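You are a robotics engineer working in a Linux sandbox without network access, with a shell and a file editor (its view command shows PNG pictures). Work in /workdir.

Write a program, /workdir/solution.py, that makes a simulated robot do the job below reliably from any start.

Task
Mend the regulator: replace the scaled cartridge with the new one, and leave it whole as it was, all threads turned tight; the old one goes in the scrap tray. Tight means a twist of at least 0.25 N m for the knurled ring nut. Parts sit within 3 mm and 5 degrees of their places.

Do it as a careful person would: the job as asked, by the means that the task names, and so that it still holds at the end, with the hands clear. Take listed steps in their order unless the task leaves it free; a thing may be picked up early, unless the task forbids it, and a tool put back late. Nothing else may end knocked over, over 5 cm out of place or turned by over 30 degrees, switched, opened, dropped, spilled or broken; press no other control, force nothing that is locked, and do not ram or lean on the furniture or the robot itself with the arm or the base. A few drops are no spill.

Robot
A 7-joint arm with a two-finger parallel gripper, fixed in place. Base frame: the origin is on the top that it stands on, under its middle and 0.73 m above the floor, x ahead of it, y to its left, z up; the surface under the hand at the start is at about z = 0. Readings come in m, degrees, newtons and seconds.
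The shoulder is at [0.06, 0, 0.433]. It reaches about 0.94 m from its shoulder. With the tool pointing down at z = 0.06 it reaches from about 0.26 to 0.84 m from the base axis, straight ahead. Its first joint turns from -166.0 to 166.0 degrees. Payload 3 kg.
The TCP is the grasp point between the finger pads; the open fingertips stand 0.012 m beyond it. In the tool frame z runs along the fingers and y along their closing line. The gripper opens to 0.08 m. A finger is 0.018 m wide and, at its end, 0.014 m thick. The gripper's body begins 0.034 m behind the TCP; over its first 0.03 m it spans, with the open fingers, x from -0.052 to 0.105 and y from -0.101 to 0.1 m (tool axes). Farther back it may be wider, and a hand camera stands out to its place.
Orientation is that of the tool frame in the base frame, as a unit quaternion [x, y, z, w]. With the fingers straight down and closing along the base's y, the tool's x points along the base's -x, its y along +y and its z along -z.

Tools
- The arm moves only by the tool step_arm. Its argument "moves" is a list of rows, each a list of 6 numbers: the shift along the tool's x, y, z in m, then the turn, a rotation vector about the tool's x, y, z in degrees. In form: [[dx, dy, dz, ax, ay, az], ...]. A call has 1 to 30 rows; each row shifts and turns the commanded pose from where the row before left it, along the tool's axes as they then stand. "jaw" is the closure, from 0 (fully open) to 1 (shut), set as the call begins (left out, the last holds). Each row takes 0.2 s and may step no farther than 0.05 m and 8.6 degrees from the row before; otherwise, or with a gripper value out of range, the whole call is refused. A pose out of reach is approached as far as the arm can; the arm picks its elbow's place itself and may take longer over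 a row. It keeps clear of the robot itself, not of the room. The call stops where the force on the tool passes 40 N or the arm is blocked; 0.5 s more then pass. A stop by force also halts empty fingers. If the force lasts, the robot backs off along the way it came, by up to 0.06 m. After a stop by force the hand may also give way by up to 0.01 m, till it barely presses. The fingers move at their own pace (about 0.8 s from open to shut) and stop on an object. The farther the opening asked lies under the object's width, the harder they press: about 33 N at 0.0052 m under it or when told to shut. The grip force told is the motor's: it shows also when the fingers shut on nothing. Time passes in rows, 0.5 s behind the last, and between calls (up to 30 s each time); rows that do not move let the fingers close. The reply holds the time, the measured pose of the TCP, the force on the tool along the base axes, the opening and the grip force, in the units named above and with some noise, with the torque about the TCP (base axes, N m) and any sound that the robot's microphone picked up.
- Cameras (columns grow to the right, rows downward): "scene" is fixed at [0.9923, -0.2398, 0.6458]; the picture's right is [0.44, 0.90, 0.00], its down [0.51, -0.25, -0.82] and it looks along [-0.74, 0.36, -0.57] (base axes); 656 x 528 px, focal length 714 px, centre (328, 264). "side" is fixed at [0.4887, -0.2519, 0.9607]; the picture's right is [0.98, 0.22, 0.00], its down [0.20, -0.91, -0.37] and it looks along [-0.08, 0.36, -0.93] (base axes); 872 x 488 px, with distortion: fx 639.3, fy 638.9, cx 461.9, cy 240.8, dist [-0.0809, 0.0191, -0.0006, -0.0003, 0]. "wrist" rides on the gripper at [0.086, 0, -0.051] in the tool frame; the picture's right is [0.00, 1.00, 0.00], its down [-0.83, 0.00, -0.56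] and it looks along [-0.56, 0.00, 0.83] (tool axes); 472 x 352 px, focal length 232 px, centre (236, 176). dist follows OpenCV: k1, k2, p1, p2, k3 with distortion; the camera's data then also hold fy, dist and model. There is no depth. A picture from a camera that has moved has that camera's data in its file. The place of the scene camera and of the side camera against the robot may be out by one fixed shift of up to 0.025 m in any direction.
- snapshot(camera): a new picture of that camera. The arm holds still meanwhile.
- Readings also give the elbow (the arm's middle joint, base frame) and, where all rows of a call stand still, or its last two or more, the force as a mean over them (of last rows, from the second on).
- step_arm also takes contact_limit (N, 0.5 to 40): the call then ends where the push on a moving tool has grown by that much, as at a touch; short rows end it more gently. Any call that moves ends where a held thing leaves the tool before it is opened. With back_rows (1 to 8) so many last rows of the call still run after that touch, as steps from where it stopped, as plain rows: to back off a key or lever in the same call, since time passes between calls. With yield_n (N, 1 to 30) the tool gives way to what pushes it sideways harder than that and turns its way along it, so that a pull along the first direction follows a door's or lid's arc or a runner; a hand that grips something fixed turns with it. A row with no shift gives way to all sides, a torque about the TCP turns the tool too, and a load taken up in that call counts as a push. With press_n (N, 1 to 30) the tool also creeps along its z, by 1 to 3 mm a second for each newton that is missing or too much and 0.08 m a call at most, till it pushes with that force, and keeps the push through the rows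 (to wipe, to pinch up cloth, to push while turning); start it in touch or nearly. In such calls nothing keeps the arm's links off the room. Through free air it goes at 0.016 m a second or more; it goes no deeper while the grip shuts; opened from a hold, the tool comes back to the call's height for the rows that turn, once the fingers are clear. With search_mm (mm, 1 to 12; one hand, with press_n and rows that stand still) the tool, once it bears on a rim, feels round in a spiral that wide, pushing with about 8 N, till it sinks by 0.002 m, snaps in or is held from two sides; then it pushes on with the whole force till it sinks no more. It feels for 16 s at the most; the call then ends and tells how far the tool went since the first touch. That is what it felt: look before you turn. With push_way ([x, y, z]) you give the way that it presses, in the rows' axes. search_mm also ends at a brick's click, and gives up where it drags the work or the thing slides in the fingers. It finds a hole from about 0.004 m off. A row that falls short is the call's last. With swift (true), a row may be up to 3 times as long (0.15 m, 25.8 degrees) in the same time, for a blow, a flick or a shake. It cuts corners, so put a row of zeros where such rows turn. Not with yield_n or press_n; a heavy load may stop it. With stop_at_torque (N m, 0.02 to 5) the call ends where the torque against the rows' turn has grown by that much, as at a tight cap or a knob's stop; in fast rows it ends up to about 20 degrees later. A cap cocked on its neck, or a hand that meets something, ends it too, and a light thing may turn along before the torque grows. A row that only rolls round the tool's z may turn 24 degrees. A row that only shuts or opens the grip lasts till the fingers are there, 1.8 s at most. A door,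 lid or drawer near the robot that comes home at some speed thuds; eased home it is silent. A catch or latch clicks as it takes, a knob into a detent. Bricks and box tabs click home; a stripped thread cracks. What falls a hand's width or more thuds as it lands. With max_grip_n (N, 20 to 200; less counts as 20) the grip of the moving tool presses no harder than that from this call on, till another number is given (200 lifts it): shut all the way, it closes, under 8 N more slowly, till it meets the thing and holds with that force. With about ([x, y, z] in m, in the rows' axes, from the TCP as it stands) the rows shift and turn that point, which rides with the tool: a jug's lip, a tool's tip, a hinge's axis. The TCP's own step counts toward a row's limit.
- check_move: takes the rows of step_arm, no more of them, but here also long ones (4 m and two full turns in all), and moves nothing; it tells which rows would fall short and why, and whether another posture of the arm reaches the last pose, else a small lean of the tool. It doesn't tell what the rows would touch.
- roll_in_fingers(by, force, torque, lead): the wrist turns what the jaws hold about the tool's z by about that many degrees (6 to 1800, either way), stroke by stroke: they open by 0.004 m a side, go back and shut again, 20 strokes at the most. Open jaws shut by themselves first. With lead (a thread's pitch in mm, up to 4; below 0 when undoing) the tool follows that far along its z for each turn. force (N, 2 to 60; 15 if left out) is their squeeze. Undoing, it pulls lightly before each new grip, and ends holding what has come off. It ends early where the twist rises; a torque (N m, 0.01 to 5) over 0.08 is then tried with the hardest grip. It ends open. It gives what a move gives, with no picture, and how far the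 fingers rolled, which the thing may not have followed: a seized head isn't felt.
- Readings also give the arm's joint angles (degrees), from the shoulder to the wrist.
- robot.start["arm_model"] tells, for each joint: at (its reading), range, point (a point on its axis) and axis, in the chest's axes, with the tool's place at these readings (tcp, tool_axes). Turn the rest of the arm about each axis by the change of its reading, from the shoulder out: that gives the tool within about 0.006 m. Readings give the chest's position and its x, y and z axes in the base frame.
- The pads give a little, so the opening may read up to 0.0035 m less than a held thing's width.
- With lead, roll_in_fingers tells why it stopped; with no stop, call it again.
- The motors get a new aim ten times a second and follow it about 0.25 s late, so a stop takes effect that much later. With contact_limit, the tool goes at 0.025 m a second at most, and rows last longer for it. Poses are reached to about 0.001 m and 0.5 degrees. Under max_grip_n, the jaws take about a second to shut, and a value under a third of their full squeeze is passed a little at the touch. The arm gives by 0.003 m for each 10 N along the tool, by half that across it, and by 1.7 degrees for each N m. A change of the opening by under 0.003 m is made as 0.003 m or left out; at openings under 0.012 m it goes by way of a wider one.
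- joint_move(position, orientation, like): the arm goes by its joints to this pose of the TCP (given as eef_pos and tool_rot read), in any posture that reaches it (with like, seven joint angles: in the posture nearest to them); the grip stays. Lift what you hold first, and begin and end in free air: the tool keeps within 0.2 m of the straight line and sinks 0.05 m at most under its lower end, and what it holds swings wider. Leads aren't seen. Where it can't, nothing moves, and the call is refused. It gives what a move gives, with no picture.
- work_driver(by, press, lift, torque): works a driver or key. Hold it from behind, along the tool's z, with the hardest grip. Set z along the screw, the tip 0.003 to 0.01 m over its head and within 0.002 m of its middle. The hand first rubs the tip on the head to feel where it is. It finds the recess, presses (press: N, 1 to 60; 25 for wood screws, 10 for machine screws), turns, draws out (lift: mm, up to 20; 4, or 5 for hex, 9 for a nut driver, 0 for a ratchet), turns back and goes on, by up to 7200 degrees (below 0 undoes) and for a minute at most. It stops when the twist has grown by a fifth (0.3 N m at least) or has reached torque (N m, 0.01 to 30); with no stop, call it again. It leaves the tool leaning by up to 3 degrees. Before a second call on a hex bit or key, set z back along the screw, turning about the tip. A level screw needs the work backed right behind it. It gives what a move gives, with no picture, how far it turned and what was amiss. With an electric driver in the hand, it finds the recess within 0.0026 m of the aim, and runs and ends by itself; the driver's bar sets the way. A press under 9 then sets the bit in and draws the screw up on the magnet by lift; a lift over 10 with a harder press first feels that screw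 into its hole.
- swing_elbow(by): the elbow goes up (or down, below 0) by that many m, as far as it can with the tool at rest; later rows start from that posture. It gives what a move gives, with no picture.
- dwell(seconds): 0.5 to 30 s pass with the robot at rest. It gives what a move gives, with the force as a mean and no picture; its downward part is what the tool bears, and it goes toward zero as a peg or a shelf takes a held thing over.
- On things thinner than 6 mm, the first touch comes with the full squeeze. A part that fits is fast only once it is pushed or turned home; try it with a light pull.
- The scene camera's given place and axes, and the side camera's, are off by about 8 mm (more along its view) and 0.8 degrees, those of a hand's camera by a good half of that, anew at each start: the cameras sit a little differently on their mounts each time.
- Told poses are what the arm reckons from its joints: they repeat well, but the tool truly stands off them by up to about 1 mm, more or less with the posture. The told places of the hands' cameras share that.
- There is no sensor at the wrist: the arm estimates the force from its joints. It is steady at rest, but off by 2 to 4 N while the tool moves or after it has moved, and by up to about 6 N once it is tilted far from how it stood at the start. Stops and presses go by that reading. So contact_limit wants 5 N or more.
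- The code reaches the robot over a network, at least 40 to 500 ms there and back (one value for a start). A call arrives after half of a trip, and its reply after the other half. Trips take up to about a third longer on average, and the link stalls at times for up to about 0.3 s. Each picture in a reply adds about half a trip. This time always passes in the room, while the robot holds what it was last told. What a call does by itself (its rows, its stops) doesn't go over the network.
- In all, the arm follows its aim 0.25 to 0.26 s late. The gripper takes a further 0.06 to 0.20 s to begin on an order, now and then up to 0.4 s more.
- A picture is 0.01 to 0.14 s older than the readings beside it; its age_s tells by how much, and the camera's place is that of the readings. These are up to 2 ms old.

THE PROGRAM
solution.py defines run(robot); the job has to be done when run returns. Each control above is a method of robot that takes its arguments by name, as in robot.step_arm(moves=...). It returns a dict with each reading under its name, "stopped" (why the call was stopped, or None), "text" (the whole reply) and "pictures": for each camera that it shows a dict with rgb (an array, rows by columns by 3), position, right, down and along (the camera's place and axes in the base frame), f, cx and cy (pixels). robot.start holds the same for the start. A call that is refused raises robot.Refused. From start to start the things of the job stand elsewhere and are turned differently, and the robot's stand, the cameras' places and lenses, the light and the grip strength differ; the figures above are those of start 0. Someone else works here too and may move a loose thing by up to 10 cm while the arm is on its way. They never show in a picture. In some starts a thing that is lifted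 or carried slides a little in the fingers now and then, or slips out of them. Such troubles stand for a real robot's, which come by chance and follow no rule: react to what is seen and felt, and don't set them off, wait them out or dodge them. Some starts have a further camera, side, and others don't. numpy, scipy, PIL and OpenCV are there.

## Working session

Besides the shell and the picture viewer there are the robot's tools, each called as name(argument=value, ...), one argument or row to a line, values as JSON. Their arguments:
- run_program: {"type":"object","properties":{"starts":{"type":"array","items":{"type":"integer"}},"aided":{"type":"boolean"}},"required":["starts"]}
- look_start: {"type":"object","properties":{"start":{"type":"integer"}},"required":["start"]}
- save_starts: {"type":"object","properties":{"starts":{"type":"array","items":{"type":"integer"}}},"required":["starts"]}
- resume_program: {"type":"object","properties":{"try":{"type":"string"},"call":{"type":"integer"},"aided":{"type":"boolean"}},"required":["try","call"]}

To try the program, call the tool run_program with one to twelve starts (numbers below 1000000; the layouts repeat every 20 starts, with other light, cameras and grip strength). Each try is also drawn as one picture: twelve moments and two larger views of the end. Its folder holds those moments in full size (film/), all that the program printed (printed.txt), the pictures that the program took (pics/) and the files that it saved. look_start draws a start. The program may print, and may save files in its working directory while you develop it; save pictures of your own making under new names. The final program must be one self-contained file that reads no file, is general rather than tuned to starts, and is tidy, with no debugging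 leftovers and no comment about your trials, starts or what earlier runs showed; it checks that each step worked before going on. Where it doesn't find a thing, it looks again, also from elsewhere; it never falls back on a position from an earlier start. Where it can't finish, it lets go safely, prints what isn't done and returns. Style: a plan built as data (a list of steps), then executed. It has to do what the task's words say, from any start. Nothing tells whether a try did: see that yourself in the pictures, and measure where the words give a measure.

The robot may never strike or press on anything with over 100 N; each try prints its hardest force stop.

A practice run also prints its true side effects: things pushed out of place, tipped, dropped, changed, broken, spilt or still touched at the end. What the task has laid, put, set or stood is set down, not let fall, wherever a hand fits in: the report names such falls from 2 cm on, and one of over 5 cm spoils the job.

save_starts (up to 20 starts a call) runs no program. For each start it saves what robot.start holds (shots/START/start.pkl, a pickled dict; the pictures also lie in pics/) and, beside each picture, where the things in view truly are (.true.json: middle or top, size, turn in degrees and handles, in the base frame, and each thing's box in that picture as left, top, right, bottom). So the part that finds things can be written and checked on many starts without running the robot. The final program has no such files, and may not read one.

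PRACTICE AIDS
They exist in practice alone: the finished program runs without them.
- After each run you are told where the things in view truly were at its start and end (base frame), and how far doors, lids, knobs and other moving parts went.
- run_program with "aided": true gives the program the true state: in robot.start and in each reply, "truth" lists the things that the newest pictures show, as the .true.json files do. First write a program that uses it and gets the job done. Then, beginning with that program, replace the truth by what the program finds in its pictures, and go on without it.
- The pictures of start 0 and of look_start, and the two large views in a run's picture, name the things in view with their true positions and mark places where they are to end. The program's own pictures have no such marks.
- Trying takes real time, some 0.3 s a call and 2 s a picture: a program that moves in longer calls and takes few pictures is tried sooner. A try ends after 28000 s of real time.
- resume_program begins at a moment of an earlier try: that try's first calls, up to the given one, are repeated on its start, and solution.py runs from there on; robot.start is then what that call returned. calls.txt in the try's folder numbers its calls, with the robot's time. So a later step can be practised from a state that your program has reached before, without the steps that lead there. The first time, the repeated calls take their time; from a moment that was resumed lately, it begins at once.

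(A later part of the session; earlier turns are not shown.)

```bash
cd /workdir && cat src/60_job.py src/70_plan.py dev/truth_eyes.py dev/debug.py dev/build.sh
```

```text
# ---------------------------------------------------------------- the job

HEADINGS = np.arange(-180, 180, 15.0)
LEANS = (0, 8, 15, 22, 30, 40)
NUT_GRIP_HEIGHT, NUT_GRIP_LEAN, NUT_GRIP_SHORT = 0.089, 60, 0.0045
NUT_WIDTH, PITCH, THREAD_TURNS = 0.0545, 0.002, 3
TIGHT = 0.5


def tip_depth(lean):
    """How far the fingertips reach under the TCP."""
    return 0.012 * np.cos(np.radians(lean)) + 0.009 * np.abs(np.sin(np.radians(lean)))


class Job:
    def __init__(self, robot):
        self.arm = Arm(robot)
        self.cell = Cell(robot.start)
        self.eyes = Eyes(robot, self.arm, self.cell)
        self.nut_turned = 0.0

    # ---- getting about

    def travel(self, goal, opening=None):
        stride = 0.03 if self.cell.at("hand") else 0.045
        way = self.cell.route(self.arm.aim, goal, max(opening or 0, self.arm.opening), stride)
        stop = self.arm.follow(way + [goal], opening)
        if stop:
            raise Trouble(f"the arm stopped on its way: {stop}")
        self.arm.trim()

    def best(self, tools, room):
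        """The index of the pose to prefer: roomy first, then easy on the wrist and near at hand."""
        kinematics = self.cell.kinematics
        q = kinematics.solve(tools)[0]
        effort = np.abs(kinematics.roll(tools) - kinematics.roll(self.arm.tool)) + 2 * np.abs(q[:, 4])
        return int(np.argmax(np.minimum(room, ROOMY) - effort * 0.02 * MM))

    def view(self, point, distance, headings=HEADINGS, leans=(0, 15, 30, 45)):
        """Brings the wrist camera to look at a point. Tells whether it could."""
        tools = pointing(*grid(headings, leans).T)
        cameras = tools @ WRIST_CAMERA
        tools = pose(point - distance * cameras[:, :3, 2] - cameras[:, :3, 3]) @ tools
        room = self.cell.room(tools, FULL_OPENING)
        choice = self.best(tools, room)
        if room[choice] < 2 * CLEAR:
            return False
        self.travel(tools[choice], FULL_OPENING)
        return True

    # ---- the survey

    def survey(self):
        self.eyes.first_look()
        middle = raised(self.cell["regulator"].pose, 0.05)[:3, 3]
        towards = bearing(middle)
        pictures = []
        for heading, lean, distance in ((0, 0, 0.42), (90, 0, 0.24), (180, 0, 0.22), (-90, 0, 0.24), (-45, 45, 0.24),
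                                        (45, 45, 0.24), (0, 15, 0.22)):
            for further in (0, 0.04, 0.08):
                if self.view(middle, distance + further, towards + heading + np.array([-30, -15, 0, 15, 30]),
                             (lean, lean + 15)):
                    pictures.append(self.eyes.picture())
                    break
        self.eyes.calibrate(pictures)

    # ---- the ring nut

    def nut_grip(self, heading):
        centre = raised(self.cell["regulator"].pose, NUT_GRIP_HEIGHT + self.nut_turned / 360 * PITCH)[:3, 3]
        return pose(centre) @ turned("z", heading) @ pose((NUT_GRIP_SHORT, 0, 0)) @ pointing(0, NUT_GRIP_LEAN)

    def nut_window(self):
        """The two headings between which the hand can swing round the nut."""
        headings = np.arange(0, 720, 5.0)
        grips = self.nut_grip(headings[:72])
        room = np.minimum(self.cell.room(grips, FULL_OPENING, self.cell.stack()),
                          self.cell.room(grips @ pose((0, 0, -0.05)), FULL_OPENING, self.cell.stack()))
        q = self.cell.kinematics.solve(grips)[0]
        room[np.abs(q - np.roll(q, 1, 0)).max(1) > 15] = 0
        room = np.tile(room, 2)
        for needed, steps in ((2 * CLEAR, 24), (2 * CLEAR, 18), (CLEAR, 18), (CLEAR, 12), (CLEAR, 6)):
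            least = np.array([room[i:i + steps + 1].min() for i in range(72)])
            twist = np.array([np.tile(np.abs(q[:, 4]), 2)[i:i + steps + 1].max() for i in range(72)])
            if least.max() >= needed:
                first = headings[np.argmin(np.where(least >= needed, twist, np.inf))]
                return first, first + 5 * steps
        raise Trouble("there is no room to swing the hand round the ring nut")

    def reach_nut(self, heading):
        grip = self.nut_grip(heading)
        self.travel(grip @ pose((0, 0, -0.05)), FULL_OPENING)
        if self.arm.move(grip, 0.005, contact_limit=10):
            raise Trouble("something is in the way at the ring nut")

    def leave_nut(self):
        self.arm.set_jaws(FULL_OPENING)
        self.arm.move(self.arm.aim @ pose((0, 0, -0.05)), 0.02)

    def swing(self, start, end, turning, step, **options):
        """Swings the hand round the nut, following the thread if it is turning the nut."""
        headings = np.linspace(start, end, int(np.ceil(abs(end - start) / step)) + 1)[1:]
        return self.arm.follow(list(raised(self.nut_grip(headings), turning * (headings - start) / 360 * PITCH)),
                               **options)

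    def stroke(self, start, end, step, **options):
        """Takes the nut at one heading and turns it towards another. Gives the heading reached."""
        self.swing(start + wrapped(stance(self.arm.aim)[0] - start - (end - start) / 2) + (end - start) / 2, start,
                   False, 8) if abs(wrapped(stance(self.arm.aim)[0] - start)) > 1 else None
        if abs(self.arm.set_jaws(0) - NUT_WIDTH) > 0.003:
            raise Trouble("the fingers did not close on the ring nut")
        stop = self.swing(start, end, True, step, **options)
        reached = end + wrapped(stance(self.arm.tool)[0] - end)
        self.nut_turned += reached - start
        return reached, stop

    def unscrew(self, turns=THREAD_TURNS):
        first, last = self.nut_window()
        self.nut_turned = 360.0 * (THREAD_TURNS - turns)
        self.reach_nut(first)
        while self.nut_turned < 360 * THREAD_TURNS + 45:
            _, stop = self.stroke(first, last, 7.5)
            if stop:
                raise Trouble(f"the ring nut would not turn: {stop}")
            self.arm.set_jaws(0.072)
        self.nut_turned = 360.0 * THREAD_TURNS
        self.cell["bonnet"].shape = bonnet_shape(-17)
        self.leave_nut()

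    def tighten(self):
        first, last = self.nut_window()
        self.reach_nut(last)
        while self.nut_turned > -720:
            reached, stop = self.stroke(last, first, 4, stop_at_torque=TIGHT)
            self.arm.set_jaws(0.072)
            if stop and last - reached < 20:
                self.cell["bonnet"].shape = SHAPES["bonnet"]
                return self.leave_nut()
        raise Trouble("the ring nut does not get tight")

    # ---- moving the parts

    def approach_opening(self, name):
        return min(PARTS[name].width + 0.028, FULL_OPENING)

    def hover_height(self, name, where):
        """How far a part is lifted to be clear of where it stood."""
        if where != "regulator":
            return 0.05
        top = max([0.072] + [PARTS[thing.name].seat + PARTS[thing.name].height
                             for thing in self.cell.at("regulator") if thing.name != name])
        return max(top - PARTS[name].seat - SHAPES_FOOT.get(name, 0) + 0.02, 0.05)

    def rate(self, tools, name, where, touched):
        opening, height = self.approach_opening(name), self.hover_height(name, where)
        return np.min([self.cell.room(raised(tools, h), opening, touched) for h in (0, height / 2, height)], 0)

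    def neighbours(self, where):
        return self.cell.stack() if where == "regulator" else []

    def grips(self, name, lean):
        return pose(self.cell[name].place + (PARTS[name].tips + tip_depth(lean)) * UP) @ pointing(HEADINGS, lean)

    def destinations(self, name, where):
        """Poses for a part, the handiest first."""
        regulator = self.cell["regulator"].pose
        if where == "regulator":
            return [self.cell.seat(name)]
        if where == "tray":
            return [self.cell["tray"].pose @ pose((x, y, 0.004)) for x, y in
                    ((0, 0), (0.02, 0), (-0.02, 0), (0, 0.015), (0, -0.015))]
        spots = moved(regulator, grid(np.arange(-0.26, 0.27, 0.02), np.arange(-0.22, 0.21, 0.02), [0.0]))
        free = self.cell.distance(spots + 0.02 * UP, [self.cell[name]], False) > 0.07
        free &= (length(spots) > 0.4) & (length(spots) < 0.72)
        spots = spots[free]
        return list(pose(spots[np.argsort(length(spots - regulator[:3, 3]))]))

    def placing(self, name, where, hold, targets, least=CLEAR):
        """The tool pose that puts a part, held so, at the first of the targets that leaves room."""
        touched = self.neighbours(where) + [self.cell[name]]
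        fallback = None
        for target in targets[:40]:
            tools = pose(target[:3, 3]) @ turned("z", HEADINGS) @ inverse(hold)
            room = self.rate(tools, name, where, touched)
            choice = self.best(tools, room)
            if room[choice] >= 2 * CLEAR:
                return tools[choice]
            if room[choice] >= least and fallback is None:
                fallback = tools[choice]
        return fallback

    def choose_grip(self, name, where):
        thing = self.cell[name]
        targets = self.destinations(name, where)
        for lean in LEANS:
            grips = self.grips(name, lean)
            room = self.rate(grips, name, thing.where, self.neighbours(thing.where) + [thing])
            choice = self.best(grips, room)
            if room[choice] >= CLEAR and self.placing(name, where, inverse(grips[choice]) @ thing.pose,
                                                      targets) is not None:
                return grips[choice]
        raise Trouble(f"there is no room to take the {name} to the {where}")

    def take(self, name, where):
        thing = self.cell[name]
        for _ in range(4):
            grip, believed = self.choose_grip(name, where), thing.place.copy()
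            height = self.hover_height(name, thing.where)
            self.travel(raised(grip, min(height, 0.06)), self.approach_opening(name))
            self.eyes.locate(thing)
            if length(thing.place - believed) < 0.008:
                break
        grip = pose(thing.place - believed) @ grip
        self.log('grip', name, np.round(stance(grip)), thing.place.round(3))
        self.arm.move(raised(grip, 0.035))
        self.arm.trim()
        if self.arm.move(grip, 0.005, contact_limit=8):
            raise Trouble(f"the fingers met something on the way down to the {name}")
        if abs(self.arm.set_jaws(0) - PARTS[name].width) > 0.003:
            raise Trouble(f"the fingers did not close on the {name}")
        hold = inverse(self.arm.tool) @ thing.pose
        hold[1, 3] = 0
        thing.pose, thing.where = hold, "hand"
        self.eyes.note_hold(thing)
        thing.shape = SHAPES[name]
        stop = self.arm.move(raised(self.arm.aim, height), 0.005, contact_limit=12)
        if stop:
            raise Trouble(f"lifting the {name}: {stop}")

    def put(self, name, where):
        thing = self.cell[name]
        self.eyes.check_hold(thing)
        tool = self.placing(name, where, thing.pose, self.destinations(name, where), CLEAR / 2)
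        if tool is None:
            raise Trouble(f"there is no room for the {name}")
        target, height = tool @ thing.pose, self.hover_height(name, where)
        self.travel(raised(tool, height))
        self.eyes.check_hold(thing)
        tool = target @ inverse(thing.pose)
        near = height - 0.016 if where == "regulator" else 0.008 - SHAPES_FOOT.get(name, 0)
        self.arm.move(raised(tool, near), 0.015)
        self.arm.trim()
        stop = self.arm.move(raised(tool, -0.005), 0.004, contact_limit=8)
        short = self.arm.tool[2, 3] - tool[2, 3]
        self.log("put", name, bool(stop), round(short / MM, 1), ((self.arm.tool - tool)[:2, 3] / MM).round(1))
        if short > 0.0025:
            down = [float(x) for x in self.arm.tool[:3, :3].T @ -UP]
            self.arm.follow([self.arm.aim] * 2, press_n=9, search_mm=3, push_way=down)
            self.arm.aim = self.arm.tool
            short = self.arm.tool[2, 3] - tool[2, 3]
            self.log("search", self.arm.reply["text"][-300:], round(short / MM, 1), (self.arm.tool[:3, 3] - tool[:3, 3]) / MM)
            if short > 0.0025:
                raise Trouble(f"the {name} does not go down to its place")
        thing.pose, thing.where = target, where
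        if name == "bonnet":
            thing.shape = bonnet_shape(-17 if where == "regulator" else 0)
        self.arm.set_jaws(self.approach_opening(name))
        self.arm.move(raised(self.arm.aim, 0.05), 0.015)
        self.arm.trim()
        self.eyes.locate(thing)

    def move(self, name, where):
        self.take(name, where)
        self.put(name, where)

    def withdraw(self):
        self.view(raised(self.cell["regulator"].pose, 0.08)[:3, 3], 0.3)
        self.eyes.picture()

    def log(self, *words):
        pass


SHAPES_FOOT = {"bonnet": -0.023}

# ---------------------------------------------------------------- the plan

PLAN = [
    ("survey",),
    ("unscrew",),
    ("move", "bonnet", "bench"),
    ("move", "spring button", "bench"),
    ("move", "spring", "bench"),
    ("move", "spring seat", "bench"),
    ("move", "slip ring", "bench"),
    ("move", "old cartridge", "tray"),
    ("move", "new cartridge", "regulator"),
    ("move", "slip ring", "regulator"),
    ("move", "spring seat", "regulator"),
    ("move", "spring", "regulator"),
    ("move", "spring button", "regulator"),
    ("move", "bonnet", "regulator"),
    ("tighten",),
    ("withdraw",),
]


def run(robot):
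    job = Job(robot)
    for number, (action, *arguments) in enumerate(PLAN):
        try:
            getattr(job, action)(*arguments)
        except (Trouble, robot.Refused) as trouble:
            print(f"Stopped: {trouble}.")
            print("Not done:", "; ".join(" ".join(step) for step in PLAN[number:]))
            return
    print("Done: the new cartridge is fitted, the ring nut is tight and the old cartridge is in the scrap tray.")


TRUE = {"old cartridge": "scaled cartridge", "new cartridge": "new cartridge", "slip ring": "slip ring", "spring seat": "spring seat",
        "spring": "steel spring", "spring button": "spring button", "bonnet": "regulator bonnet"}


class Eyes:
    def __init__(self, robot, arm, cell):
        self.robot, self.arm, self.cell = robot, arm, cell
        self.truth = {t["name"]: t for t in robot.start["truth"]}
        self.fresh = {}

    def picture(self):
        r = self.robot.snapshot(camera="wrist")
        self.fresh = {t["name"]: t for t in r["truth"]}
        self.truth.update(self.fresh)

    def first_look(self):
        t = self.truth
        b = t["regulator bonnet"]
        self.cell.add("regulator", pose(np.array(b["centre"]) * (1, 1, 0)) @ turned("z", b["yaw"]))
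        for name in PARTS:
            if name != "new cartridge":
                self.cell.add(name, self.cell.seat(name), "regulator")
        self.others()

    def others(self):
        t = self.truth
        for name, key in (("new cartridge", "new cartridge"), ("leaflet", "regulator leaflet"), ("tray", "scrap")):
            if key in t:
                self.cell.add(name, pose(np.array(t[key].get("centre") or t[key]["top"]) * (1, 1, 0)) @ turned("z", t[key]["yaw"]))

    def calibrate(self, pictures):
        self.others()

    def locate(self, thing):
        self.picture()
        t = self.fresh.get(TRUE[thing.name])
        if t:
            d = np.array(t["centre"])[:2] - thing.place[:2]
            if length(d) > 0.0016 or t["tilt"] > 1:
                print("   locate", self.robot.n, thing.name, (d / MM).round(1), t["tilt"], t["foot_top_z"])
            if length(d) > 0.0009:
                thing.pose = pose((*d, 0)) @ thing.pose

    def note_hold(self, thing):
        self.picture()

    def check_hold(self, thing):
        self.picture()
        t = self.fresh.get(TRUE[thing.name])
        if t:
            d = np.array(t["centre"]) - moved(self.arm.tool @ thing.pose, [(0, 0, PARTS[thing.name].height / 2)])[0]
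            if length(d) > 0.002 or t["tilt"] > 1:
                print("   SLID", self.robot.n, thing.name, (d / MM).round(1), t["tilt"])
                thing.pose = inverse(self.arm.tool) @ pose(d) @ self.arm.tool @ thing.pose


import pickle, time, traceback
_run = run
_LOG = []
_TXT = []
import builtins


def print(*w):
    t = " ".join(map(str, w))
    _TXT.append(t)
    if t.startswith("Not done"):
        t = t[:50]
    if t.startswith("Done"):
        t = "Done"
    if " call " not in t and " grip " not in t and " put " not in t and not t.startswith("   ."):
        builtins.print(t[:420])


class _Spy:
    def __init__(self, robot):
        self._r = robot
        self.start, self.Refused = robot.start, robot.Refused
        self.n = 0
        self.job = None

    def __getattr__(self, name):
        f = getattr(self._r, name)

        def call(**kw):
            r = f(**kw)
            self.n += 1
            e = {k: v for k, v in r.items() if k != "pictures"}
            e.update(n=self.n, call=name, kw=kw, step=_STEP[0])
            if self.job is not None:
                e["aim"] = self.job.arm.aim.copy()
                if name == "snapshot":
                    e["things"] = {k: (t.pose.copy(), t.where) for k, t in self.job.cell.things.items()}
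            _LOG.append(e)
            if r.get("stopped") and ("left" in r["stopped"] or not any(k in kw for k in ("contact_limit", "stop_at_torque"))):
                print("   STOP", self.n, r["stopped"][:60], r["eef_pos"], r["opening"])
                if "left" in r["stopped"]:
                    self._r.dwell(seconds=1); self.n += 1
                    for cam in ("wrist", "scene"):
                        s = self._r.snapshot(camera=cam); self.n += 1
                    print("     ", [(t["name"], t["centre"], t["tilt"]) for t in s.get("truth", []) if "centre" in t and "leaf" not in t["name"]])
            return r
        return call


_STEP = [None]
_init = Job.__init__


def _job_init(self, robot):
    _init(self, robot)
    robot.job = self


Job.__init__ = _job_init
Job.log = lambda self, *w: print("  ", self.arm.robot.n, *[x[:60] if isinstance(x, str) else x for x in w])
for _name in {s[0] for s in PLAN}:
    def _wrap(f, _name=_name):
        def g(self, *a):
            _STEP[0] = (_name, *a)
            t = time.process_time()
            try:
                return f(self, *a)
            finally:
                print(_name, *a, "call", self.arm.robot.n, "t", round(self.arm.reply["time_s"]), "cpu", round(time.process_time() - t), [round(x) for x in self.arm.reply["joint angles"]])
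        return g
    setattr(Job, _name, _wrap(getattr(Job, _name)))


def run(robot):
    try:
        _run(_Spy(robot))
    except Exception:
        print(traceback.format_exc()[-500:])
    open("log.txt", "w").write("\n".join(_TXT))
    pickle.dump(_LOG, open("log.pkl", "wb"))
#!/bin/bash
# build.sh [extra dev files...]
cd /workdir; cat src/*.py "$@" > solution.py; python3 -m py_compile solution.py
```

```bash
cd /workdir && cat dev/ov.py dev/cal.py dev/shapefit.py dev/data.py dev/colstat.py dev/colfit.py dev/puttab.py dev/fake.py dev/fakeall.sh dev/log.py cell.py mont.py; ls; ls runs 2>/dev/null | tail -30
```

```text
# overlay helper
import sys; sys.path.insert(0,'/workdir')
import glob,json
for f in sorted(glob.glob('/workdir/src/*.py')): exec(compile(open(f).read(),f,'exec'))
import cell
E0=np.load('/workdir/v/e0.npy')
def camT(p,e=E0):
    return pose(p['position'],Rotation.from_matrix(np.array([p['right'],p['down'],p['along']]).T).as_matrix())@nudge(e)
def overlay(f,bodies,crop,sc=4,e=E0,gain=1.5):
    p=cell.load(f); C=camT(p,e); x0,y0,x1,y1=crop
    uv=grid(np.arange(y0*sc,y1*sc),np.arange(x0*sc,x1*sc))[:,::-1]; uv=(uv+.5)/sc
    d=np.c_[(uv-[p['cx'],p['cy']])/p['f'],np.ones(len(uv))]@C[:3,:3].T
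    best=np.full(len(d),np.inf); lab=np.zeros(len(d),int); k=0
    for sh,T in bodies:
        I=inverse(T); o=moved(I,C[None,:3,3])[0]; dd=d@I[:3,:3].T
        for s in sh:
            k+=1; t=s.hit(o,dd); m=t<best; best[m]=t[m]; lab[m]=k
    lab=lab.reshape((y1-y0)*sc,-1)
    im=cv2.resize(np.clip(p['rgb'][y0:y1,x0:x1,::-1]*gain,0,255).astype(np.uint8),None,fx=sc,fy=sc,interpolation=cv2.INTER_CUBIC)
    ed=np.zeros(lab.shape,bool); ed[1:]|=lab[1:]!=lab[:-1]; ed[:,1:]|=lab[:,1:]!=lab[:,:-1]
    yy,xx=np.mgrid[:lab.shape[0],:lab.shape[1]]; ed&=((yy//3+xx//3)%2==0)
    im[ed]=(255,255,0); return im
def tile(ims,cols,out='/workdir/v/a.jpg'):
    H=max(i.shape[0] for i in ims);W=max(i.shape[1] for i in ims)
    ims=[cv2.copyMakeBorder(i,0,H-i.shape[0],0,W-i.shape[1],0) for i in ims]
    while len(ims)%cols: ims.append(np.zeros_like(ims[0]))
    cv2.imwrite(out,np.vstack([np.hstack(ims[i:i+cols]) for i in range(0,len(ims),cols)]),[1,90])
exec(open('/workdir/dev/data.py').read())
np.set_printoptions(suppress=True,linewidth=200)
def pic(e,mount=pose()):
    p=Picture(cell.load(e['file']),mount); l=e['last']
    p.tool=pose(l['eef_pos'],Rotation.from_quat(l['tool_rot']).as_matrix())
    p.hand=[Thing('hand',p.tool,shape=hand_shape(l['opening']))]
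    return p
def show(p,thing,others,reach=2,size=420,gain=None):
    px,nr,_,a,b=p.outline(thing,others); _,_,off=p.edges(thing,others,reach)
    c=p.project(moved(thing.pose,thing.corners)); 
    if len(px): c=px
    lo=np.maximum(c.min(0)-8,0).astype(int); hi=np.minimum(c.max(0)+8,p.size).astype(int)
    if (hi-lo).min()<4: return np.zeros((10,10,3),np.uint8)
    im=p.rgb[lo[1]:hi[1],lo[0]:hi[0],::-1]; sc=size/max(hi-lo); im=im*(gain or 230/np.percentile(im,98))
    im=cv2.resize(np.clip(im,0,255).astype(np.uint8),None,fx=sc,fy=sc,interpolation=cv2.INTER_CUBIC)
    for q,n,o in zip(px,nr,off):
        P=lambda x:tuple(np.round(((x-lo+.5)*sc-.5)*16).astype(int))
        if np.isfinite(o): cv2.line(im,P(q),P(q+n*o),(255,0,255),1,8,4)
        cv2.circle(im,P(q),10,(255,255,0) if np.isfinite(o) else (0,0,255),-1,8,4)
    return im
def world(e,G):
    """things of a logged snapshot, from truth where seen"""
    W={}; G0=e['things']['regulator'][0]; dG=pose((G-G0)[:3,3]*(1,1,0)); l=e['last']; tool=pose(l['eef_pos'],Rotation.from_quat(l['tool_rot']).as_matrix())
    for n,(T,where) in e['things'].items():
        T=tool@T if where=='hand' else T; t=e['T'].get(TRUE.get(n)); 
        if t and t['tilt']<3: T=dG@pose(np.array(t['centre'])-(0,0,PARTS[n].height/2))@turned('z',t['yaw']) if where=='hand' else dG@pose((*t['centre'][:2],T[2,3]))@turned('z',t['yaw'])
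        elif t: continue
        elif n!='stand': T=dG@T
        W[n]=Thing(n,T,where,STAND if n=='stand' else None)
        if n=='bonnet' and 'knurled ring nut' in e['T']: W[n].shape=bonnet_shape(round((e['T']['knurled ring nut']['foot_top_z'][0]-T[2,3])*1e3))
    W['regulator'].pose=G
    return W
def observations(name,pat='02[12]*',near=.2,skip=1):
    M=pickle.load(open('/workdir/v/mounts.pkl','rb')); obs=[]
    for d in M:
        L,S=runlog(d)
        for e in S:
            if e['step'][0]=='survey' and name in PARTS and name!='new cartridge': continue
            W=world(e,M[d][1])
            if name not in W or (name in TRUE and TRUE[name] not in e['T']): continue
            c=np.array(json.load(open(e['file'][:-4]+'.json'))['position'])
            if length(c-W[name].place)<near: obs.append((e,M[d][0],W))
    return obs[::skip]
exec(open('/workdir/dev/ov.py').read())
M={}
for d in sorted(glob.glob('/workdir/runs/'+sys.argv[1])):
    L,S=runlog(d); S=[e for e in S if e['step'][0]=='survey']; P=[pic(e) for e in S]
    G=S[0]['things']['regulator'][0]
    th=Thing('regulator',G.copy(),shape=SHAPES['regulator']+bonnet_shape(-23,87))
    sh=fit(P,th,[],np.r_[.005,.005,.001,0,0,.03],(10,7,5,3,2,1.5,1.5),np.r_[.004,.004,.005,.01,.01,.01])
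    m=P[0].mount; res=np.concatenate([p.edges(th,[],1.5)[2] for p in P])
    print(d[-8:],len(P),'share %.2f'%sh,'dG',((th.place-G[:3,3])*1e3).round(2),round(float(bearing(th.pose[:3,0])-bearing(G[:3,0])),2),'mount',(m[:3,3]*1e3).round(1),(Rotation.from_matrix(m[:3,:3]).as_rotvec()*1e3).round(1),'res %.2f %.2f'%(np.nanmedian(res),np.nanmedian(np.abs(res))))
    M[d]=(m,th.pose); o=[]
    for p in P:
        t=Thing('r',th.pose.copy(),shape=th.shape); fit([p],t,[],np.r_[.002,.002,.002,0,0,.01],(3,2,1.5)); o.append(str(((t.place-th.place)*1e3).round(1)).replace('  ',' '))
    print('      ',*o)
pickle.dump(M,open('/workdir/v/mounts.pkl','wb'))
exec(open('/workdir/dev/ov.py').read())
import re
def shift_of(p,th,others,px,nr,a):
    lo,hi=np.full(len(px),-2.5),np.full(len(px),2.5)
    def same(s):
        _,o,c=p.render(px+s[:,None]*nr,[th]+others); return (o==0)&(c==a)
    ok=same(lo)&~same(hi)
    for _ in range(8):
        m=(lo+hi)/2; s=same(m); lo=np.where(s,m,lo); hi=np.where(s,hi,m)
    return np.where(ok,(lo+hi)/2,np.nan)
def shapefit(template,obs,iters=3,reach=2.5,spread=np.r_[.0007,.0007,.0005,.003,.003,.004],prior=1.5):
    """template: python expr with {name=value} first use, {name} later; obs: list of (picture, pose, others)"""
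    names=[];val=[]
    for n,v in re.findall(r'\{(\w+)=([-\d.]+)\}',template): names.append(n); val.append(float(v))
    val=np.array(val); v0=val.copy(); tpl=re.sub(r'\{(\w+)=[-\d.]+\}',r'{\1}',template)
    make=lambda v:eval(tpl.format(**{n:'(%f)'%x for n,x in zip(names,v)}),globals())
    T=[o[1].copy() for o in obs]; drift=np.zeros((len(obs),6)); n=len(val); bias=0
    for it in range(iters):
        base=make(val); pert=[make(val+0.3*np.eye(n)[k]) for k in range(n)]; D=[]
        for i,(p,_,others) in enumerate(obs):
            th=Thing('x',T[i],shape=base); px,nr,X,a,b=p.outline(th,others)
            if len(px)<15: continue
            off=p.edges(th,others,reach if it<iters-1 else 1.5)[2]; s0=shift_of(p,th,others,px,nr,a)
            Js=np.array([(shift_of(p,Thing('x',T[i],shape=s),others,px,nr,a)-s0)/.3 for s in pert]).T
            fr=pose(moved(th.pose,th.corners).mean(0)); Jp=p.sensitivity(X,nr,fr)*spread
            ok=np.isfinite(off)&np.isfinite(Js).all(1); D.append((i,fr,Js[ok],Jp[ok],off[ok],len(px)))
        dv=np.zeros(n); dp={d[0]:np.zeros(6) for d in D}
        for w0 in (2,1.2,.8,.8,.8):
            H=np.eye(n)/prior**2*20; g=(v0-val)/prior**2*20; keep=[]
            for i,fr,Js,Jp,off,_ in D:
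                w=1/(1+((off-Js@dv-Jp@dp[i])/w0)**2)**2
                A=np.linalg.inv(Jp.T@(Jp*w[:,None])+np.eye(6)); B=Js.T@(Jp*w[:,None]); c=Jp.T@(w*off)-drift[i]
                H+=Js.T@(Js*w[:,None])-B@A@B.T; g+=Js.T@(w*off)-B@A@c; keep.append((i,A,B,c))
            dv=np.linalg.solve(H,g)
            for i,A,B,c in keep: dp[i]=A@(c-B.T@dv)
        res=np.concatenate([off-Js@dv-Jp@dp[i] for i,fr,Js,Jp,off,_ in D])
        for i,fr,*_ in D: drift[i]+=dp[i]; T[i]=fr@nudge(dp[i]*spread)@inverse(fr)@T[i]
        val=val+dv
        print(len(D),'pics, found %.2f'%(len(res)/sum(d[-1] for d in D)),'mad %.3f'%np.median(np.abs(res)),' '.join('%s=%.1f'%x for x in zip(names,val)) if it==iters-1 else '',flush=True)
    print('   pose drift mm/mrad rms',(np.sqrt((drift**2).mean(0))*spread*1e3).round(2),'mean',(drift.mean(0)*spread*1e3).round(2))
    return make(val),T
import sys,pickle,glob,json,numpy as np,cv2
sys.path.insert(0,'/workdir')
TRUE = {"old cartridge": "scaled cartridge", "new cartridge": "new cartridge", "slip ring": "slip ring", "spring seat": "spring seat",
        "spring": "steel spring", "spring button": "spring button", "bonnet": "regulator bonnet"}
import cell as _c
def runlog(d):
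    L=pickle.load(open(d+'/log.pkl','rb'))
    fs=[f for f in sorted(glob.glob(d+'/pics/*_wrist.png')) if '/000_' not in f]
    S=[e for e in L if e['call']=='snapshot' and e['kw']['camera']=='wrist']
    last=None; k=0
    for e in L:
        if 'eef_pos' in e:
            last=e
            if e.get('stopped') and 'left' in e['stopped'] and len(fs)>len(S): k+=1
        elif e['call']=='snapshot' and e['kw']['camera']=='wrist':
            e['file']=fs[k]; k+=1; e['last']=last; e['T']={t['name']:t for t in e.get('truth',[])}
    return L,S
exec(open('/workdir/dev/ov.py').read())
M=pickle.load(open('/workdir/v/mounts.pkl','rb')); F={c:[] for c in range(VAGUE)}; rs=np.random.RandomState(0)
for d in M:
    L,S=runlog(d)
    for e in S[::2]:
        W=world(e,M[d][1]); p=pic(e,M[d][0]); px=grid(np.arange(0,472,2),np.arange(0,352,2)); th=[t for t in W.values()]
        for t in th:
            if t.name in('stand','leaflet'): 
                import copy; t.shape=[copy.copy(s) for s in t.shape]
                for s in t.shape: s.colour=VAGUE
        _,o,c=p.render(px*1.,th); fl=moved(inverse(W['regulator'].pose),p.on_level(px,0))
        c[(o<0)&((np.abs(fl[:,0])>.25)|(np.abs(fl[:,1])>.2))]=VAGUE
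        lab=c.reshape(236,176).astype(np.uint8); k=np.ones((3,3),np.uint8); pure=(cv2.erode(lab,k)==cv2.dilate(lab,k)).ravel()
        near=cv2.dilate(((o>=0)&(o<len(th))).reshape(236,176).astype(np.uint8),np.ones((15,15),np.uint8)).ravel()>0
        for cc in F:
            i=np.flatnonzero(pure&(c==cc)&near)
            if len(i)>15: i=rs.choice(i,60); F[cc].append(np.c_[p.features[px[i,1],px[i,0]]])
F={c:np.vstack(v) for c,v in F.items()}; pickle.dump(F,open('/workdir/v/col.pkl','wb'))
N="BENCH BLACK WHITE GREY BRASS YELLOW RED RUST BLUE STEEL BROWN".split()
im=np.full((560,1500,3),255,np.uint8); cols=[(120,200,220),(0,0,0),(200,200,200),(90,120,120),(0,130,180),(0,230,255),(0,0,255),(60,60,150),(255,0,0),(0,180,0),(255,0,255)]
for c,v in F.items():
    m=np.median(v,0); print(N[c],len(v),m.round(2),(1.48*np.median(np.abs(v-m),0)).round(2),v.std(0).round(2))
for it in range(900):
    for c,v in F.items():
        f=v[rs.randint(len(v))]
        for x,y in ((150+f[1]*160,250-f[2]*130),(850+f[0]*120,250-f[2]*130),(1150+(f[3]+4)*120,150-f[0]*130)): cv2.circle(im,(int(x),int(y)),1,cols[c],-1)
cv2.imwrite('/workdir/v/a.jpg',im)
import pickle,numpy as np
np.set_printoptions(suppress=True,linewidth=200)
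F=pickle.load(open('/workdir/v/col.pkl','rb')); N="BENCH BLACK WHITE GREY BRASS YELLOW RED RUST BLUE STEEL BROWN".split(); nu=5
def fit(v):
    w=np.ones(len(v))
    for _ in range(30):
        m=w@v/w.sum(); d=v-m; S=(d*w[:,None]).T@d/len(v); a=S[1,0]/S[0,0]; b=np.linalg.solve(S[:2,:2],S[:2,2])
        r=np.c_[d[:,0],d[:,1]-a*d[:,0],d[:,2]-d[:,:2]@b,d[:,3]]; s=np.sqrt(w@r**2/len(v)); q=((r/s)**2).sum(1); w=(nu+4)/(nu+q)
    return np.r_[m,s,a,b]
def ll(t,v):
    d=v-t[:4]; r=np.c_[d[:,0],d[:,1]-t[8]*d[:,0],d[:,2]-d[:,:2]@t[9:],d[:,3]]
    return -np.log(t[4:8]).sum()-(nu+4)/2*np.log1p(((r/t[4:8])**2).sum(1)/nu)
T=np.array([fit(v) for v in F.values()]); np.save('/workdir/v/coltab.npy',T)
for c,v in F.items():
    L=np.array([ll(t,v) for t in T]); print('%-7s'%N[c],T[c].round(2),(np.bincount(L.argmax(0),minlength=11)*100//len(v)),'vs bench',round((L[c]>L[0]).mean(),2))
import numpy as np,re
T=np.load('/workdir/v/coltab.npy'); N=re.search(r'\n(BENCH, .*), VAGUE = ',open('/workdir/src/20_shapes.py').read()).group(1).lower().split(', ')
s=open('/workdir/src/50_eyes.py').read(); i=s.index('COLOURS = np.array(['); j=s.index('])\n',i)
rows=''.join('    ['+', '.join('%5.2f'%(x+0.0 if abs(x)>.005 else 0) for x in t)+'],  # %s\n'%n for t,n in zip(T,N))
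open('/workdir/src/50_eyes.py','w').write(s[:i]+'COLOURS = np.array([\n'+rows+s[j:])
# kinematic stand-in for the robot: checks planning offline
import sys,pickle,time; sys.path.insert(0,'/workdir')
import numpy as np, cell as C, solution as S
from scipy.spatial.transform import Rotation as R
class Fake:
    class Refused(Exception): pass
    def __init__(s,n):
        s.start=pickle.load(open(f'/workdir/shots/{n}/start.pkl','rb')); s.start['truth']=list(C.things(n).values())
        s.T=S.pose(s.start['eef_pos'],R.from_quat(s.start['tool_rot']).as_matrix()); s.op=.08; s.t=0; s.k=S.Kinematics(s.start); s.path=[]; s.steps=[]
    def rep(s,stop=None):
        return dict(eef_pos=s.T[:3,3],tool_rot=R.from_matrix(s.T[:3,:3]).as_quat(),opening=s.op,stopped=stop,text='',time_s=s.t,truth=[],**{'joint angles':[0]})
    def snapshot(s,camera): return s.rep()
    def step_arm(s,moves,jaw=None,**kw):
        assert len(moves)<=30
        if jaw is not None: s.op=.08*(1-jaw) if jaw<1 else (S.PARTS[S._STEP[0][1]].width if S._STEP[0][0]=='move' else .0545)
        if 'stop_at_torque' in kw and s.spy.job.nut_turned<5: return s.rep('torque')
        for m in moves:
            assert np.linalg.norm(m[:3])<=.05 and np.linalg.norm(m[3:])<=8.6,m
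            s.T=s.T@S.nudge(np.r_[m[:3],np.radians(m[3:])]); s.t+=.2; s.path.append(s.T); s.steps.append(S._STEP[0])
        s.t+=.7
        return s.rep()
import io,contextlib
for n in map(int,sys.argv[1:]):
    f=Fake(n); f.spy=S._Spy(f); o=io.StringIO(); t=time.time()
    S._TXT.clear()
    with contextlib.redirect_stdout(o): S._run(f.spy)
    o=io.StringIO('\n'.join(S._TXT))
    q,_,m=f.k.solve(np.array(f.path)); j=np.abs(np.diff(q,axis=0)).max()
    print(n,'t',round(f.t),'cpu',round(time.time()-t),'margin',m.min().round(),'jump',j.round(),'j5',np.abs(q[:,4]).max().round(),'j6',q[:,5].min().round(),[l[:90] for l in o.getvalue().split('\n') if l.startswith(('Stopped','Not'))],flush=True)
    i=np.abs(np.diff(q,axis=0)).max(1).argmax()
    if j>25: print('    jump at',f.steps[i],q[i].round(),q[i+1].round(),np.round(S.stance(f.path[i])),f.path[i][:3,3].round(2))
    print('    leans',[l.split('[')[1].split(']')[0].split()[1] for l in o.getvalue().split('\n') if ' grip ' in l])
cd /workdir; python3 dev/fake.py {0..9} > /tmp/a 2>&1 & python3 dev/fake.py {10..19} > /tmp/b 2>&1; wait; cat /tmp/a /tmp/b | sed 's/\.0//g; s/\. / /g; s/  */ /g; s/-0\./0/g' | tr -d "'" | grep -v 'leans .0, 0, 0, 0, 0, [08]\.*, 0, 0, 0, 0, 0, 0'
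import sys,pickle,glob,numpy as np; np.set_printoptions(suppress=True)
sys.path.insert(0,'/workdir')
for f in sorted(glob.glob('/workdir/src/[01]*.py')): exec(open(f).read())
L=pickle.load(open(glob.glob(f'/workdir/runs/{sys.argv[1]}')[0]+'/log.pkl','rb'))
a,b=int(sys.argv[2]),int(sys.argv[3])
for e in L:
    if not a<=e['n']<=b: continue
    if 'eef_pos' not in e:
        print(e['n'],'snap',[(t['name'].split()[-1],t['centre'],t['yaw'],t['tilt']) for t in e.get('truth',[]) if 'centre' in t and any(k in t['name'] for k in sys.argv[4:])]); continue
    T=pose(e['eef_pos'],Rotation.from_quat(e['tool_rot']).as_matrix()); kw={k:(len(v) if k=='moves' else v) for k,v in e['kw'].items()}
    print(e['n'],*[f'{k[:4]}={v if not isinstance(v,float) else round(v,2)}' for k,v in kw.items() if k!='push_way'],e['eef_pos'],np.round(stance(T),1),'err',((T-e['aim'])[:3,3]*1e3).round(1),'F',e['force'],'M',e['moment'][2],e['opening'],(e['stopped'] or '')[:50],*[l[:80] for l in e['text'].split('\n') if 'sound' in l or 'heard' in l])
import pickle,json,glob,numpy as np,cv2
def things(s):
    th={}
    for f in glob.glob(f'shots/{s}/pics/*.true.json'):
        for t in json.load(open(f))['things']: th[t['name']]=t
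    return th
def proj(p,X):
    d=X-p['position']; x=d@p['right'];y=d@p['down'];z=d@p['along']; z=np.where(z>0.01,z,np.nan); x=x/z;y=y/z
    if 'dist' in p:
        k1,k2,p1,p2,k3=p['dist']; r2=x*x+y*y; g=1+k1*r2+k2*r2**2+k3*r2**3
        x,y=x*g+2*p1*x*y+p2*(r2+2*x*x),y*g+p1*(r2+2*y*y)+2*p2*x*y
    return np.stack([p['cx']+p['f']*x,p['cy']+p.get('fy',p['f'])*y],-1)
def rot(a): a=np.radians(a); return np.array([[np.cos(a),-np.sin(a),0],[np.sin(a),np.cos(a),0],[0,0,1]])
if __name__=='__main__':
    gx,gy=np.meshgrid(np.arange(-0.9,0.8,0.002),np.arange(0.7,-0.7,-0.002)); G=np.stack([gx,gy,0*gx],-1)
    st=[]
    for s in range(20):
        th=things(s); b=th['regulator bonnet']; c=np.array(b['centre'])*[1,1,0]; R=rot(b['yaw'])
        loc=lambda x:(R.T@(np.array(x)-c))[:2].round(3)
        l=th.get('regulator leaflet')
        print(s,'robot',loc([0,0,0]),-b['yaw'],'cart',loc(th['new cartridge']['centre']),'tray',loc(th['scrap']['top']),th['scrap']['yaw']-b['yaw'],'leaf',(loc(l['centre']),l['yaw']-b['yaw']) if l else '')
        d=pickle.load(open(f'shots/{s}/start.pkl','rb'))
        for cam in d['pictures']:
            p=d['pictures'][cam]; uv=np.nan_to_num(proj(p,G@R.T+c),nan=-9).astype(np.float32)
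            im=cv2.remap(p['rgb'],uv[...,0],uv[...,1],cv2.INTER_LINEAR); st.append(im)
    st=np.array(st); ok=st.max(-1)>0
    out=np.zeros(st.shape[1:],np.uint8)
    for r in range(0,out.shape[0],50):
        a=np.where(ok[:,r:r+50,:,None],st[:,r:r+50].astype(np.float32),np.nan)
        out[r:r+50]=np.nan_to_num(np.nanmedian(a,0))
    out=out[...,::-1].copy()
    for x in np.arange(-0.8,0.8,0.2): cv2.putText(out,'%.1f'%x,(int((x+.9)/.002),690),0,0.4,(0,255,255)); cv2.line(out,(int((x+.9)/.002),670),(int((x+.9)/.002),700),(0,255,255))
    for y in np.arange(-0.6,0.7,0.2): cv2.putText(out,'%.1f'%y,(0,int((.7-y)/.002)),0,0.4,(0,255,255)); cv2.line(out,(0,int((.7-y)/.002)),(30,int((.7-y)/.002)),(0,255,255))
    gx,gy=np.meshgrid(np.arange(-0.35,0.35,0.002),np.arange(0.35,-0.35,-0.002)); G=np.stack([gx,gy,0*gx+0.1],-1)
    pl=[]
    for s in (0,6):
        p=pickle.load(open(f'shots/{s}/start.pkl','rb'))['pictures']['scene']; uv=np.nan_to_num(proj(p,G),nan=-9).astype(np.float32)
        im=cv2.remap(p['rgb'],uv[...,0],uv[...,1],cv2.INTER_LINEAR)[...,::-1].copy()
        for k in range(25,350,50): im[k,::4]=255; im[::4,k]=255
        pl.append(im[:350,:350])
    cv2.imwrite('v/a.jpg',np.hstack([out[:700],np.vstack(pl)]))
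def load(f):
    p=json.load(open(f[:-4]+'.json')); p={k:(np.array(v) if isinstance(v,list) else v) for k,v in p.items()}
    p['rgb']=cv2.imread(f)[...,::-1].copy(); return p
def ray(p,uv):
    x=np.array([(uv[0]-p['cx'])/p['f'],(uv[1]-p['cy'])/p.get('fy',p['f'])])
    if 'dist' in p: x=cv2.undistortPoints(x.reshape(1,1,2),np.eye(3),np.array(p['dist']))[0,0]
    d=p['right']*x[0]+p['down']*x[1]+p['along']; return d/np.linalg.norm(d)
def tri(obs):
    A=np.zeros((3,3));b=np.zeros(3)
    for p,uv in obs:
        d=ray(p,uv);M=np.eye(3)-np.outer(d,d);A+=M;b+=M@p['position']
    return np.linalg.solve(A,b)
import cv2,sys,numpy as np
# usage: mont.py out cols scale crop(x0,y0,x1,y1|-) files...
out,cols,sc,crop=sys.argv[1],int(sys.argv[2]),float(sys.argv[3]),sys.argv[4]
ims=[]
for f in sys.argv[5:]:
    im=cv2.imread(f)
    if crop!='-':
        x0,y0,x1,y1=map(int,crop.split(',')); im=im[y0:y1,x0:x1]
    im=cv2.resize(im,None,fx=sc,fy=sc,interpolation=cv2.INTER_CUBIC if sc>=1 else cv2.INTER_AREA)
    cv2.putText(im,f.split('/')[-1][:-4],(3,14),0,0.45,(0,255,255),1); ims.append(im)
H=max(i.shape[0] for i in ims);W=max(i.shape[1] for i in ims)
ims=[cv2.copyMakeBorder(i,0,H-i.shape[0],0,W-i.shape[1],0) for i in ims]
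while len(ims)%cols: ims.append(np.zeros_like(ims[0]))
cv2.imwrite(out,np.vstack([np.hstack(ims[i:i+cols]) for i in range(0,len(ims),cols)]),[1,92])
__pycache__
ba.py
cell.py
dev
lib_motion.py
mont.py
pics
runs
shots
solution.py
src
start0
v
004_start0
005_start0
006_start0
007_start0
008_start0
009_start0
010_start0
011_start0
012_start0
013_start0
014_start0
015_start0
016_start0
017_start0
018_start0
019_start0
019_start5
019_start8
020_start0
021_start0
022_start1
022_start10
022_start2
022_start3
022_start4
022_start5
022_start6
022_start7
022_start8
022_start9
```

```bash
cd /workdir && python3 mont.py v/a.jpg 3 0.75 - shots/0/pics/*scene.png shots/0/pics/*wrist.png shots/0/pics/*side.png shots/6/pics/*scene.png shots/6/pics/*wrist.png shots/13/pics/*scene.png && ls shots/*/pics/*side.png | wc -l && cat shots/0/pics/*scene.true.json | head -c 2500
```

```text
20
{"time_s": 0.0, "things": [{"name": "new cartridge", "centre": [0.608, 0.185, 0.039], "size": [0.047, 0.047, 0.077], "yaw": -19.0, "tilt": 0, "foot_top_z": [0.0, 0.077], "box": [500, 419, 544, 480]}, {"name": "regulator bonnet", "centre": [0.5, 0.055, 0.124], "size": [0.047, 0.047, 0.074], "yaw": 0.0, "tilt": 0, "foot_top_z": [0.087, 0.161], "box": [356, 334, 393, 396]}, {"name": "knurled ring nut", "centre": [0.5, 0.055, 0.08], "size": [0.056, 0.056, 0.033], "yaw": 0.0, "tilt": 0, "foot_top_z": [0.064, 0.097], "box": [348, 371, 398, 423]}, {"name": "scrap", "top": [0.237, 0.132, 0.004], "size": [0.124, 0.104], "yaw": 16.0}, {"name": "regulator leaflet", "centre": [0.255, 0.358, 0.133], "size": [0.42, 0.193, 0.265], "yaw": 2.0, "tilt": 0, "foot_top_z": [0.0, 0.265], "box": [345, 71, 627, 372]}]}
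```

View /workdir/v/a.jpg

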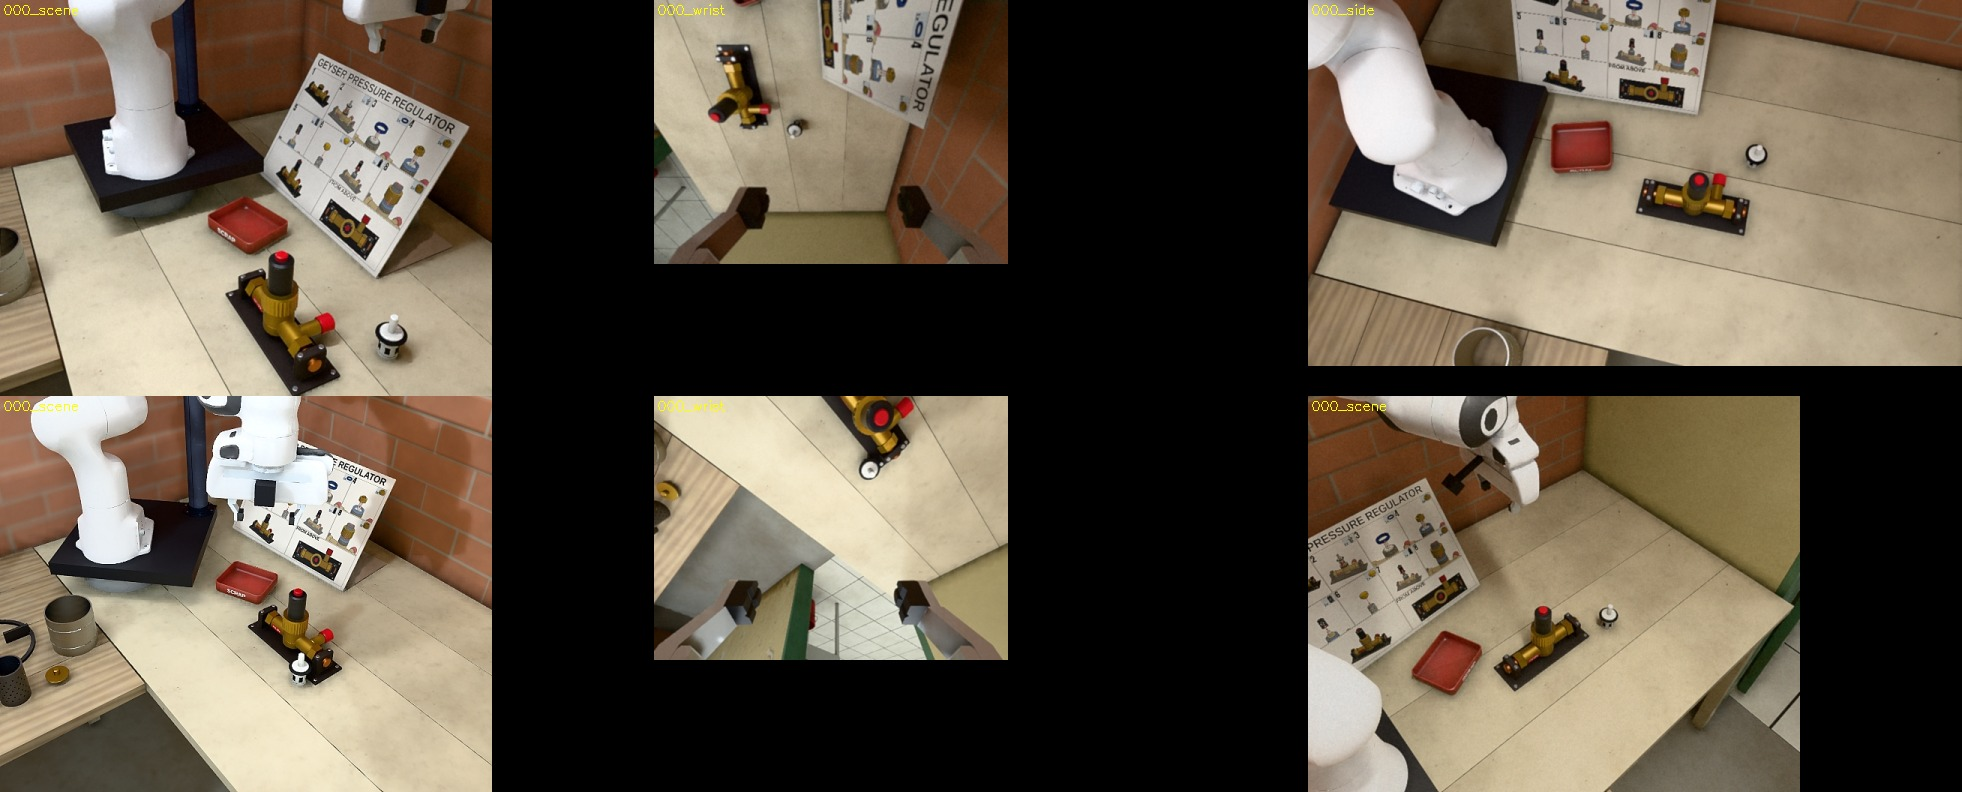

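```bash
cd /workdir; ls runs/022_start3/pics/*wrist.png | wc -l; python3 mont.py v/a.jpg 7 0.6 - $(ls runs/022_start3/pics/*wrist.png | sed -n '2,50p')
```

```text
69
```

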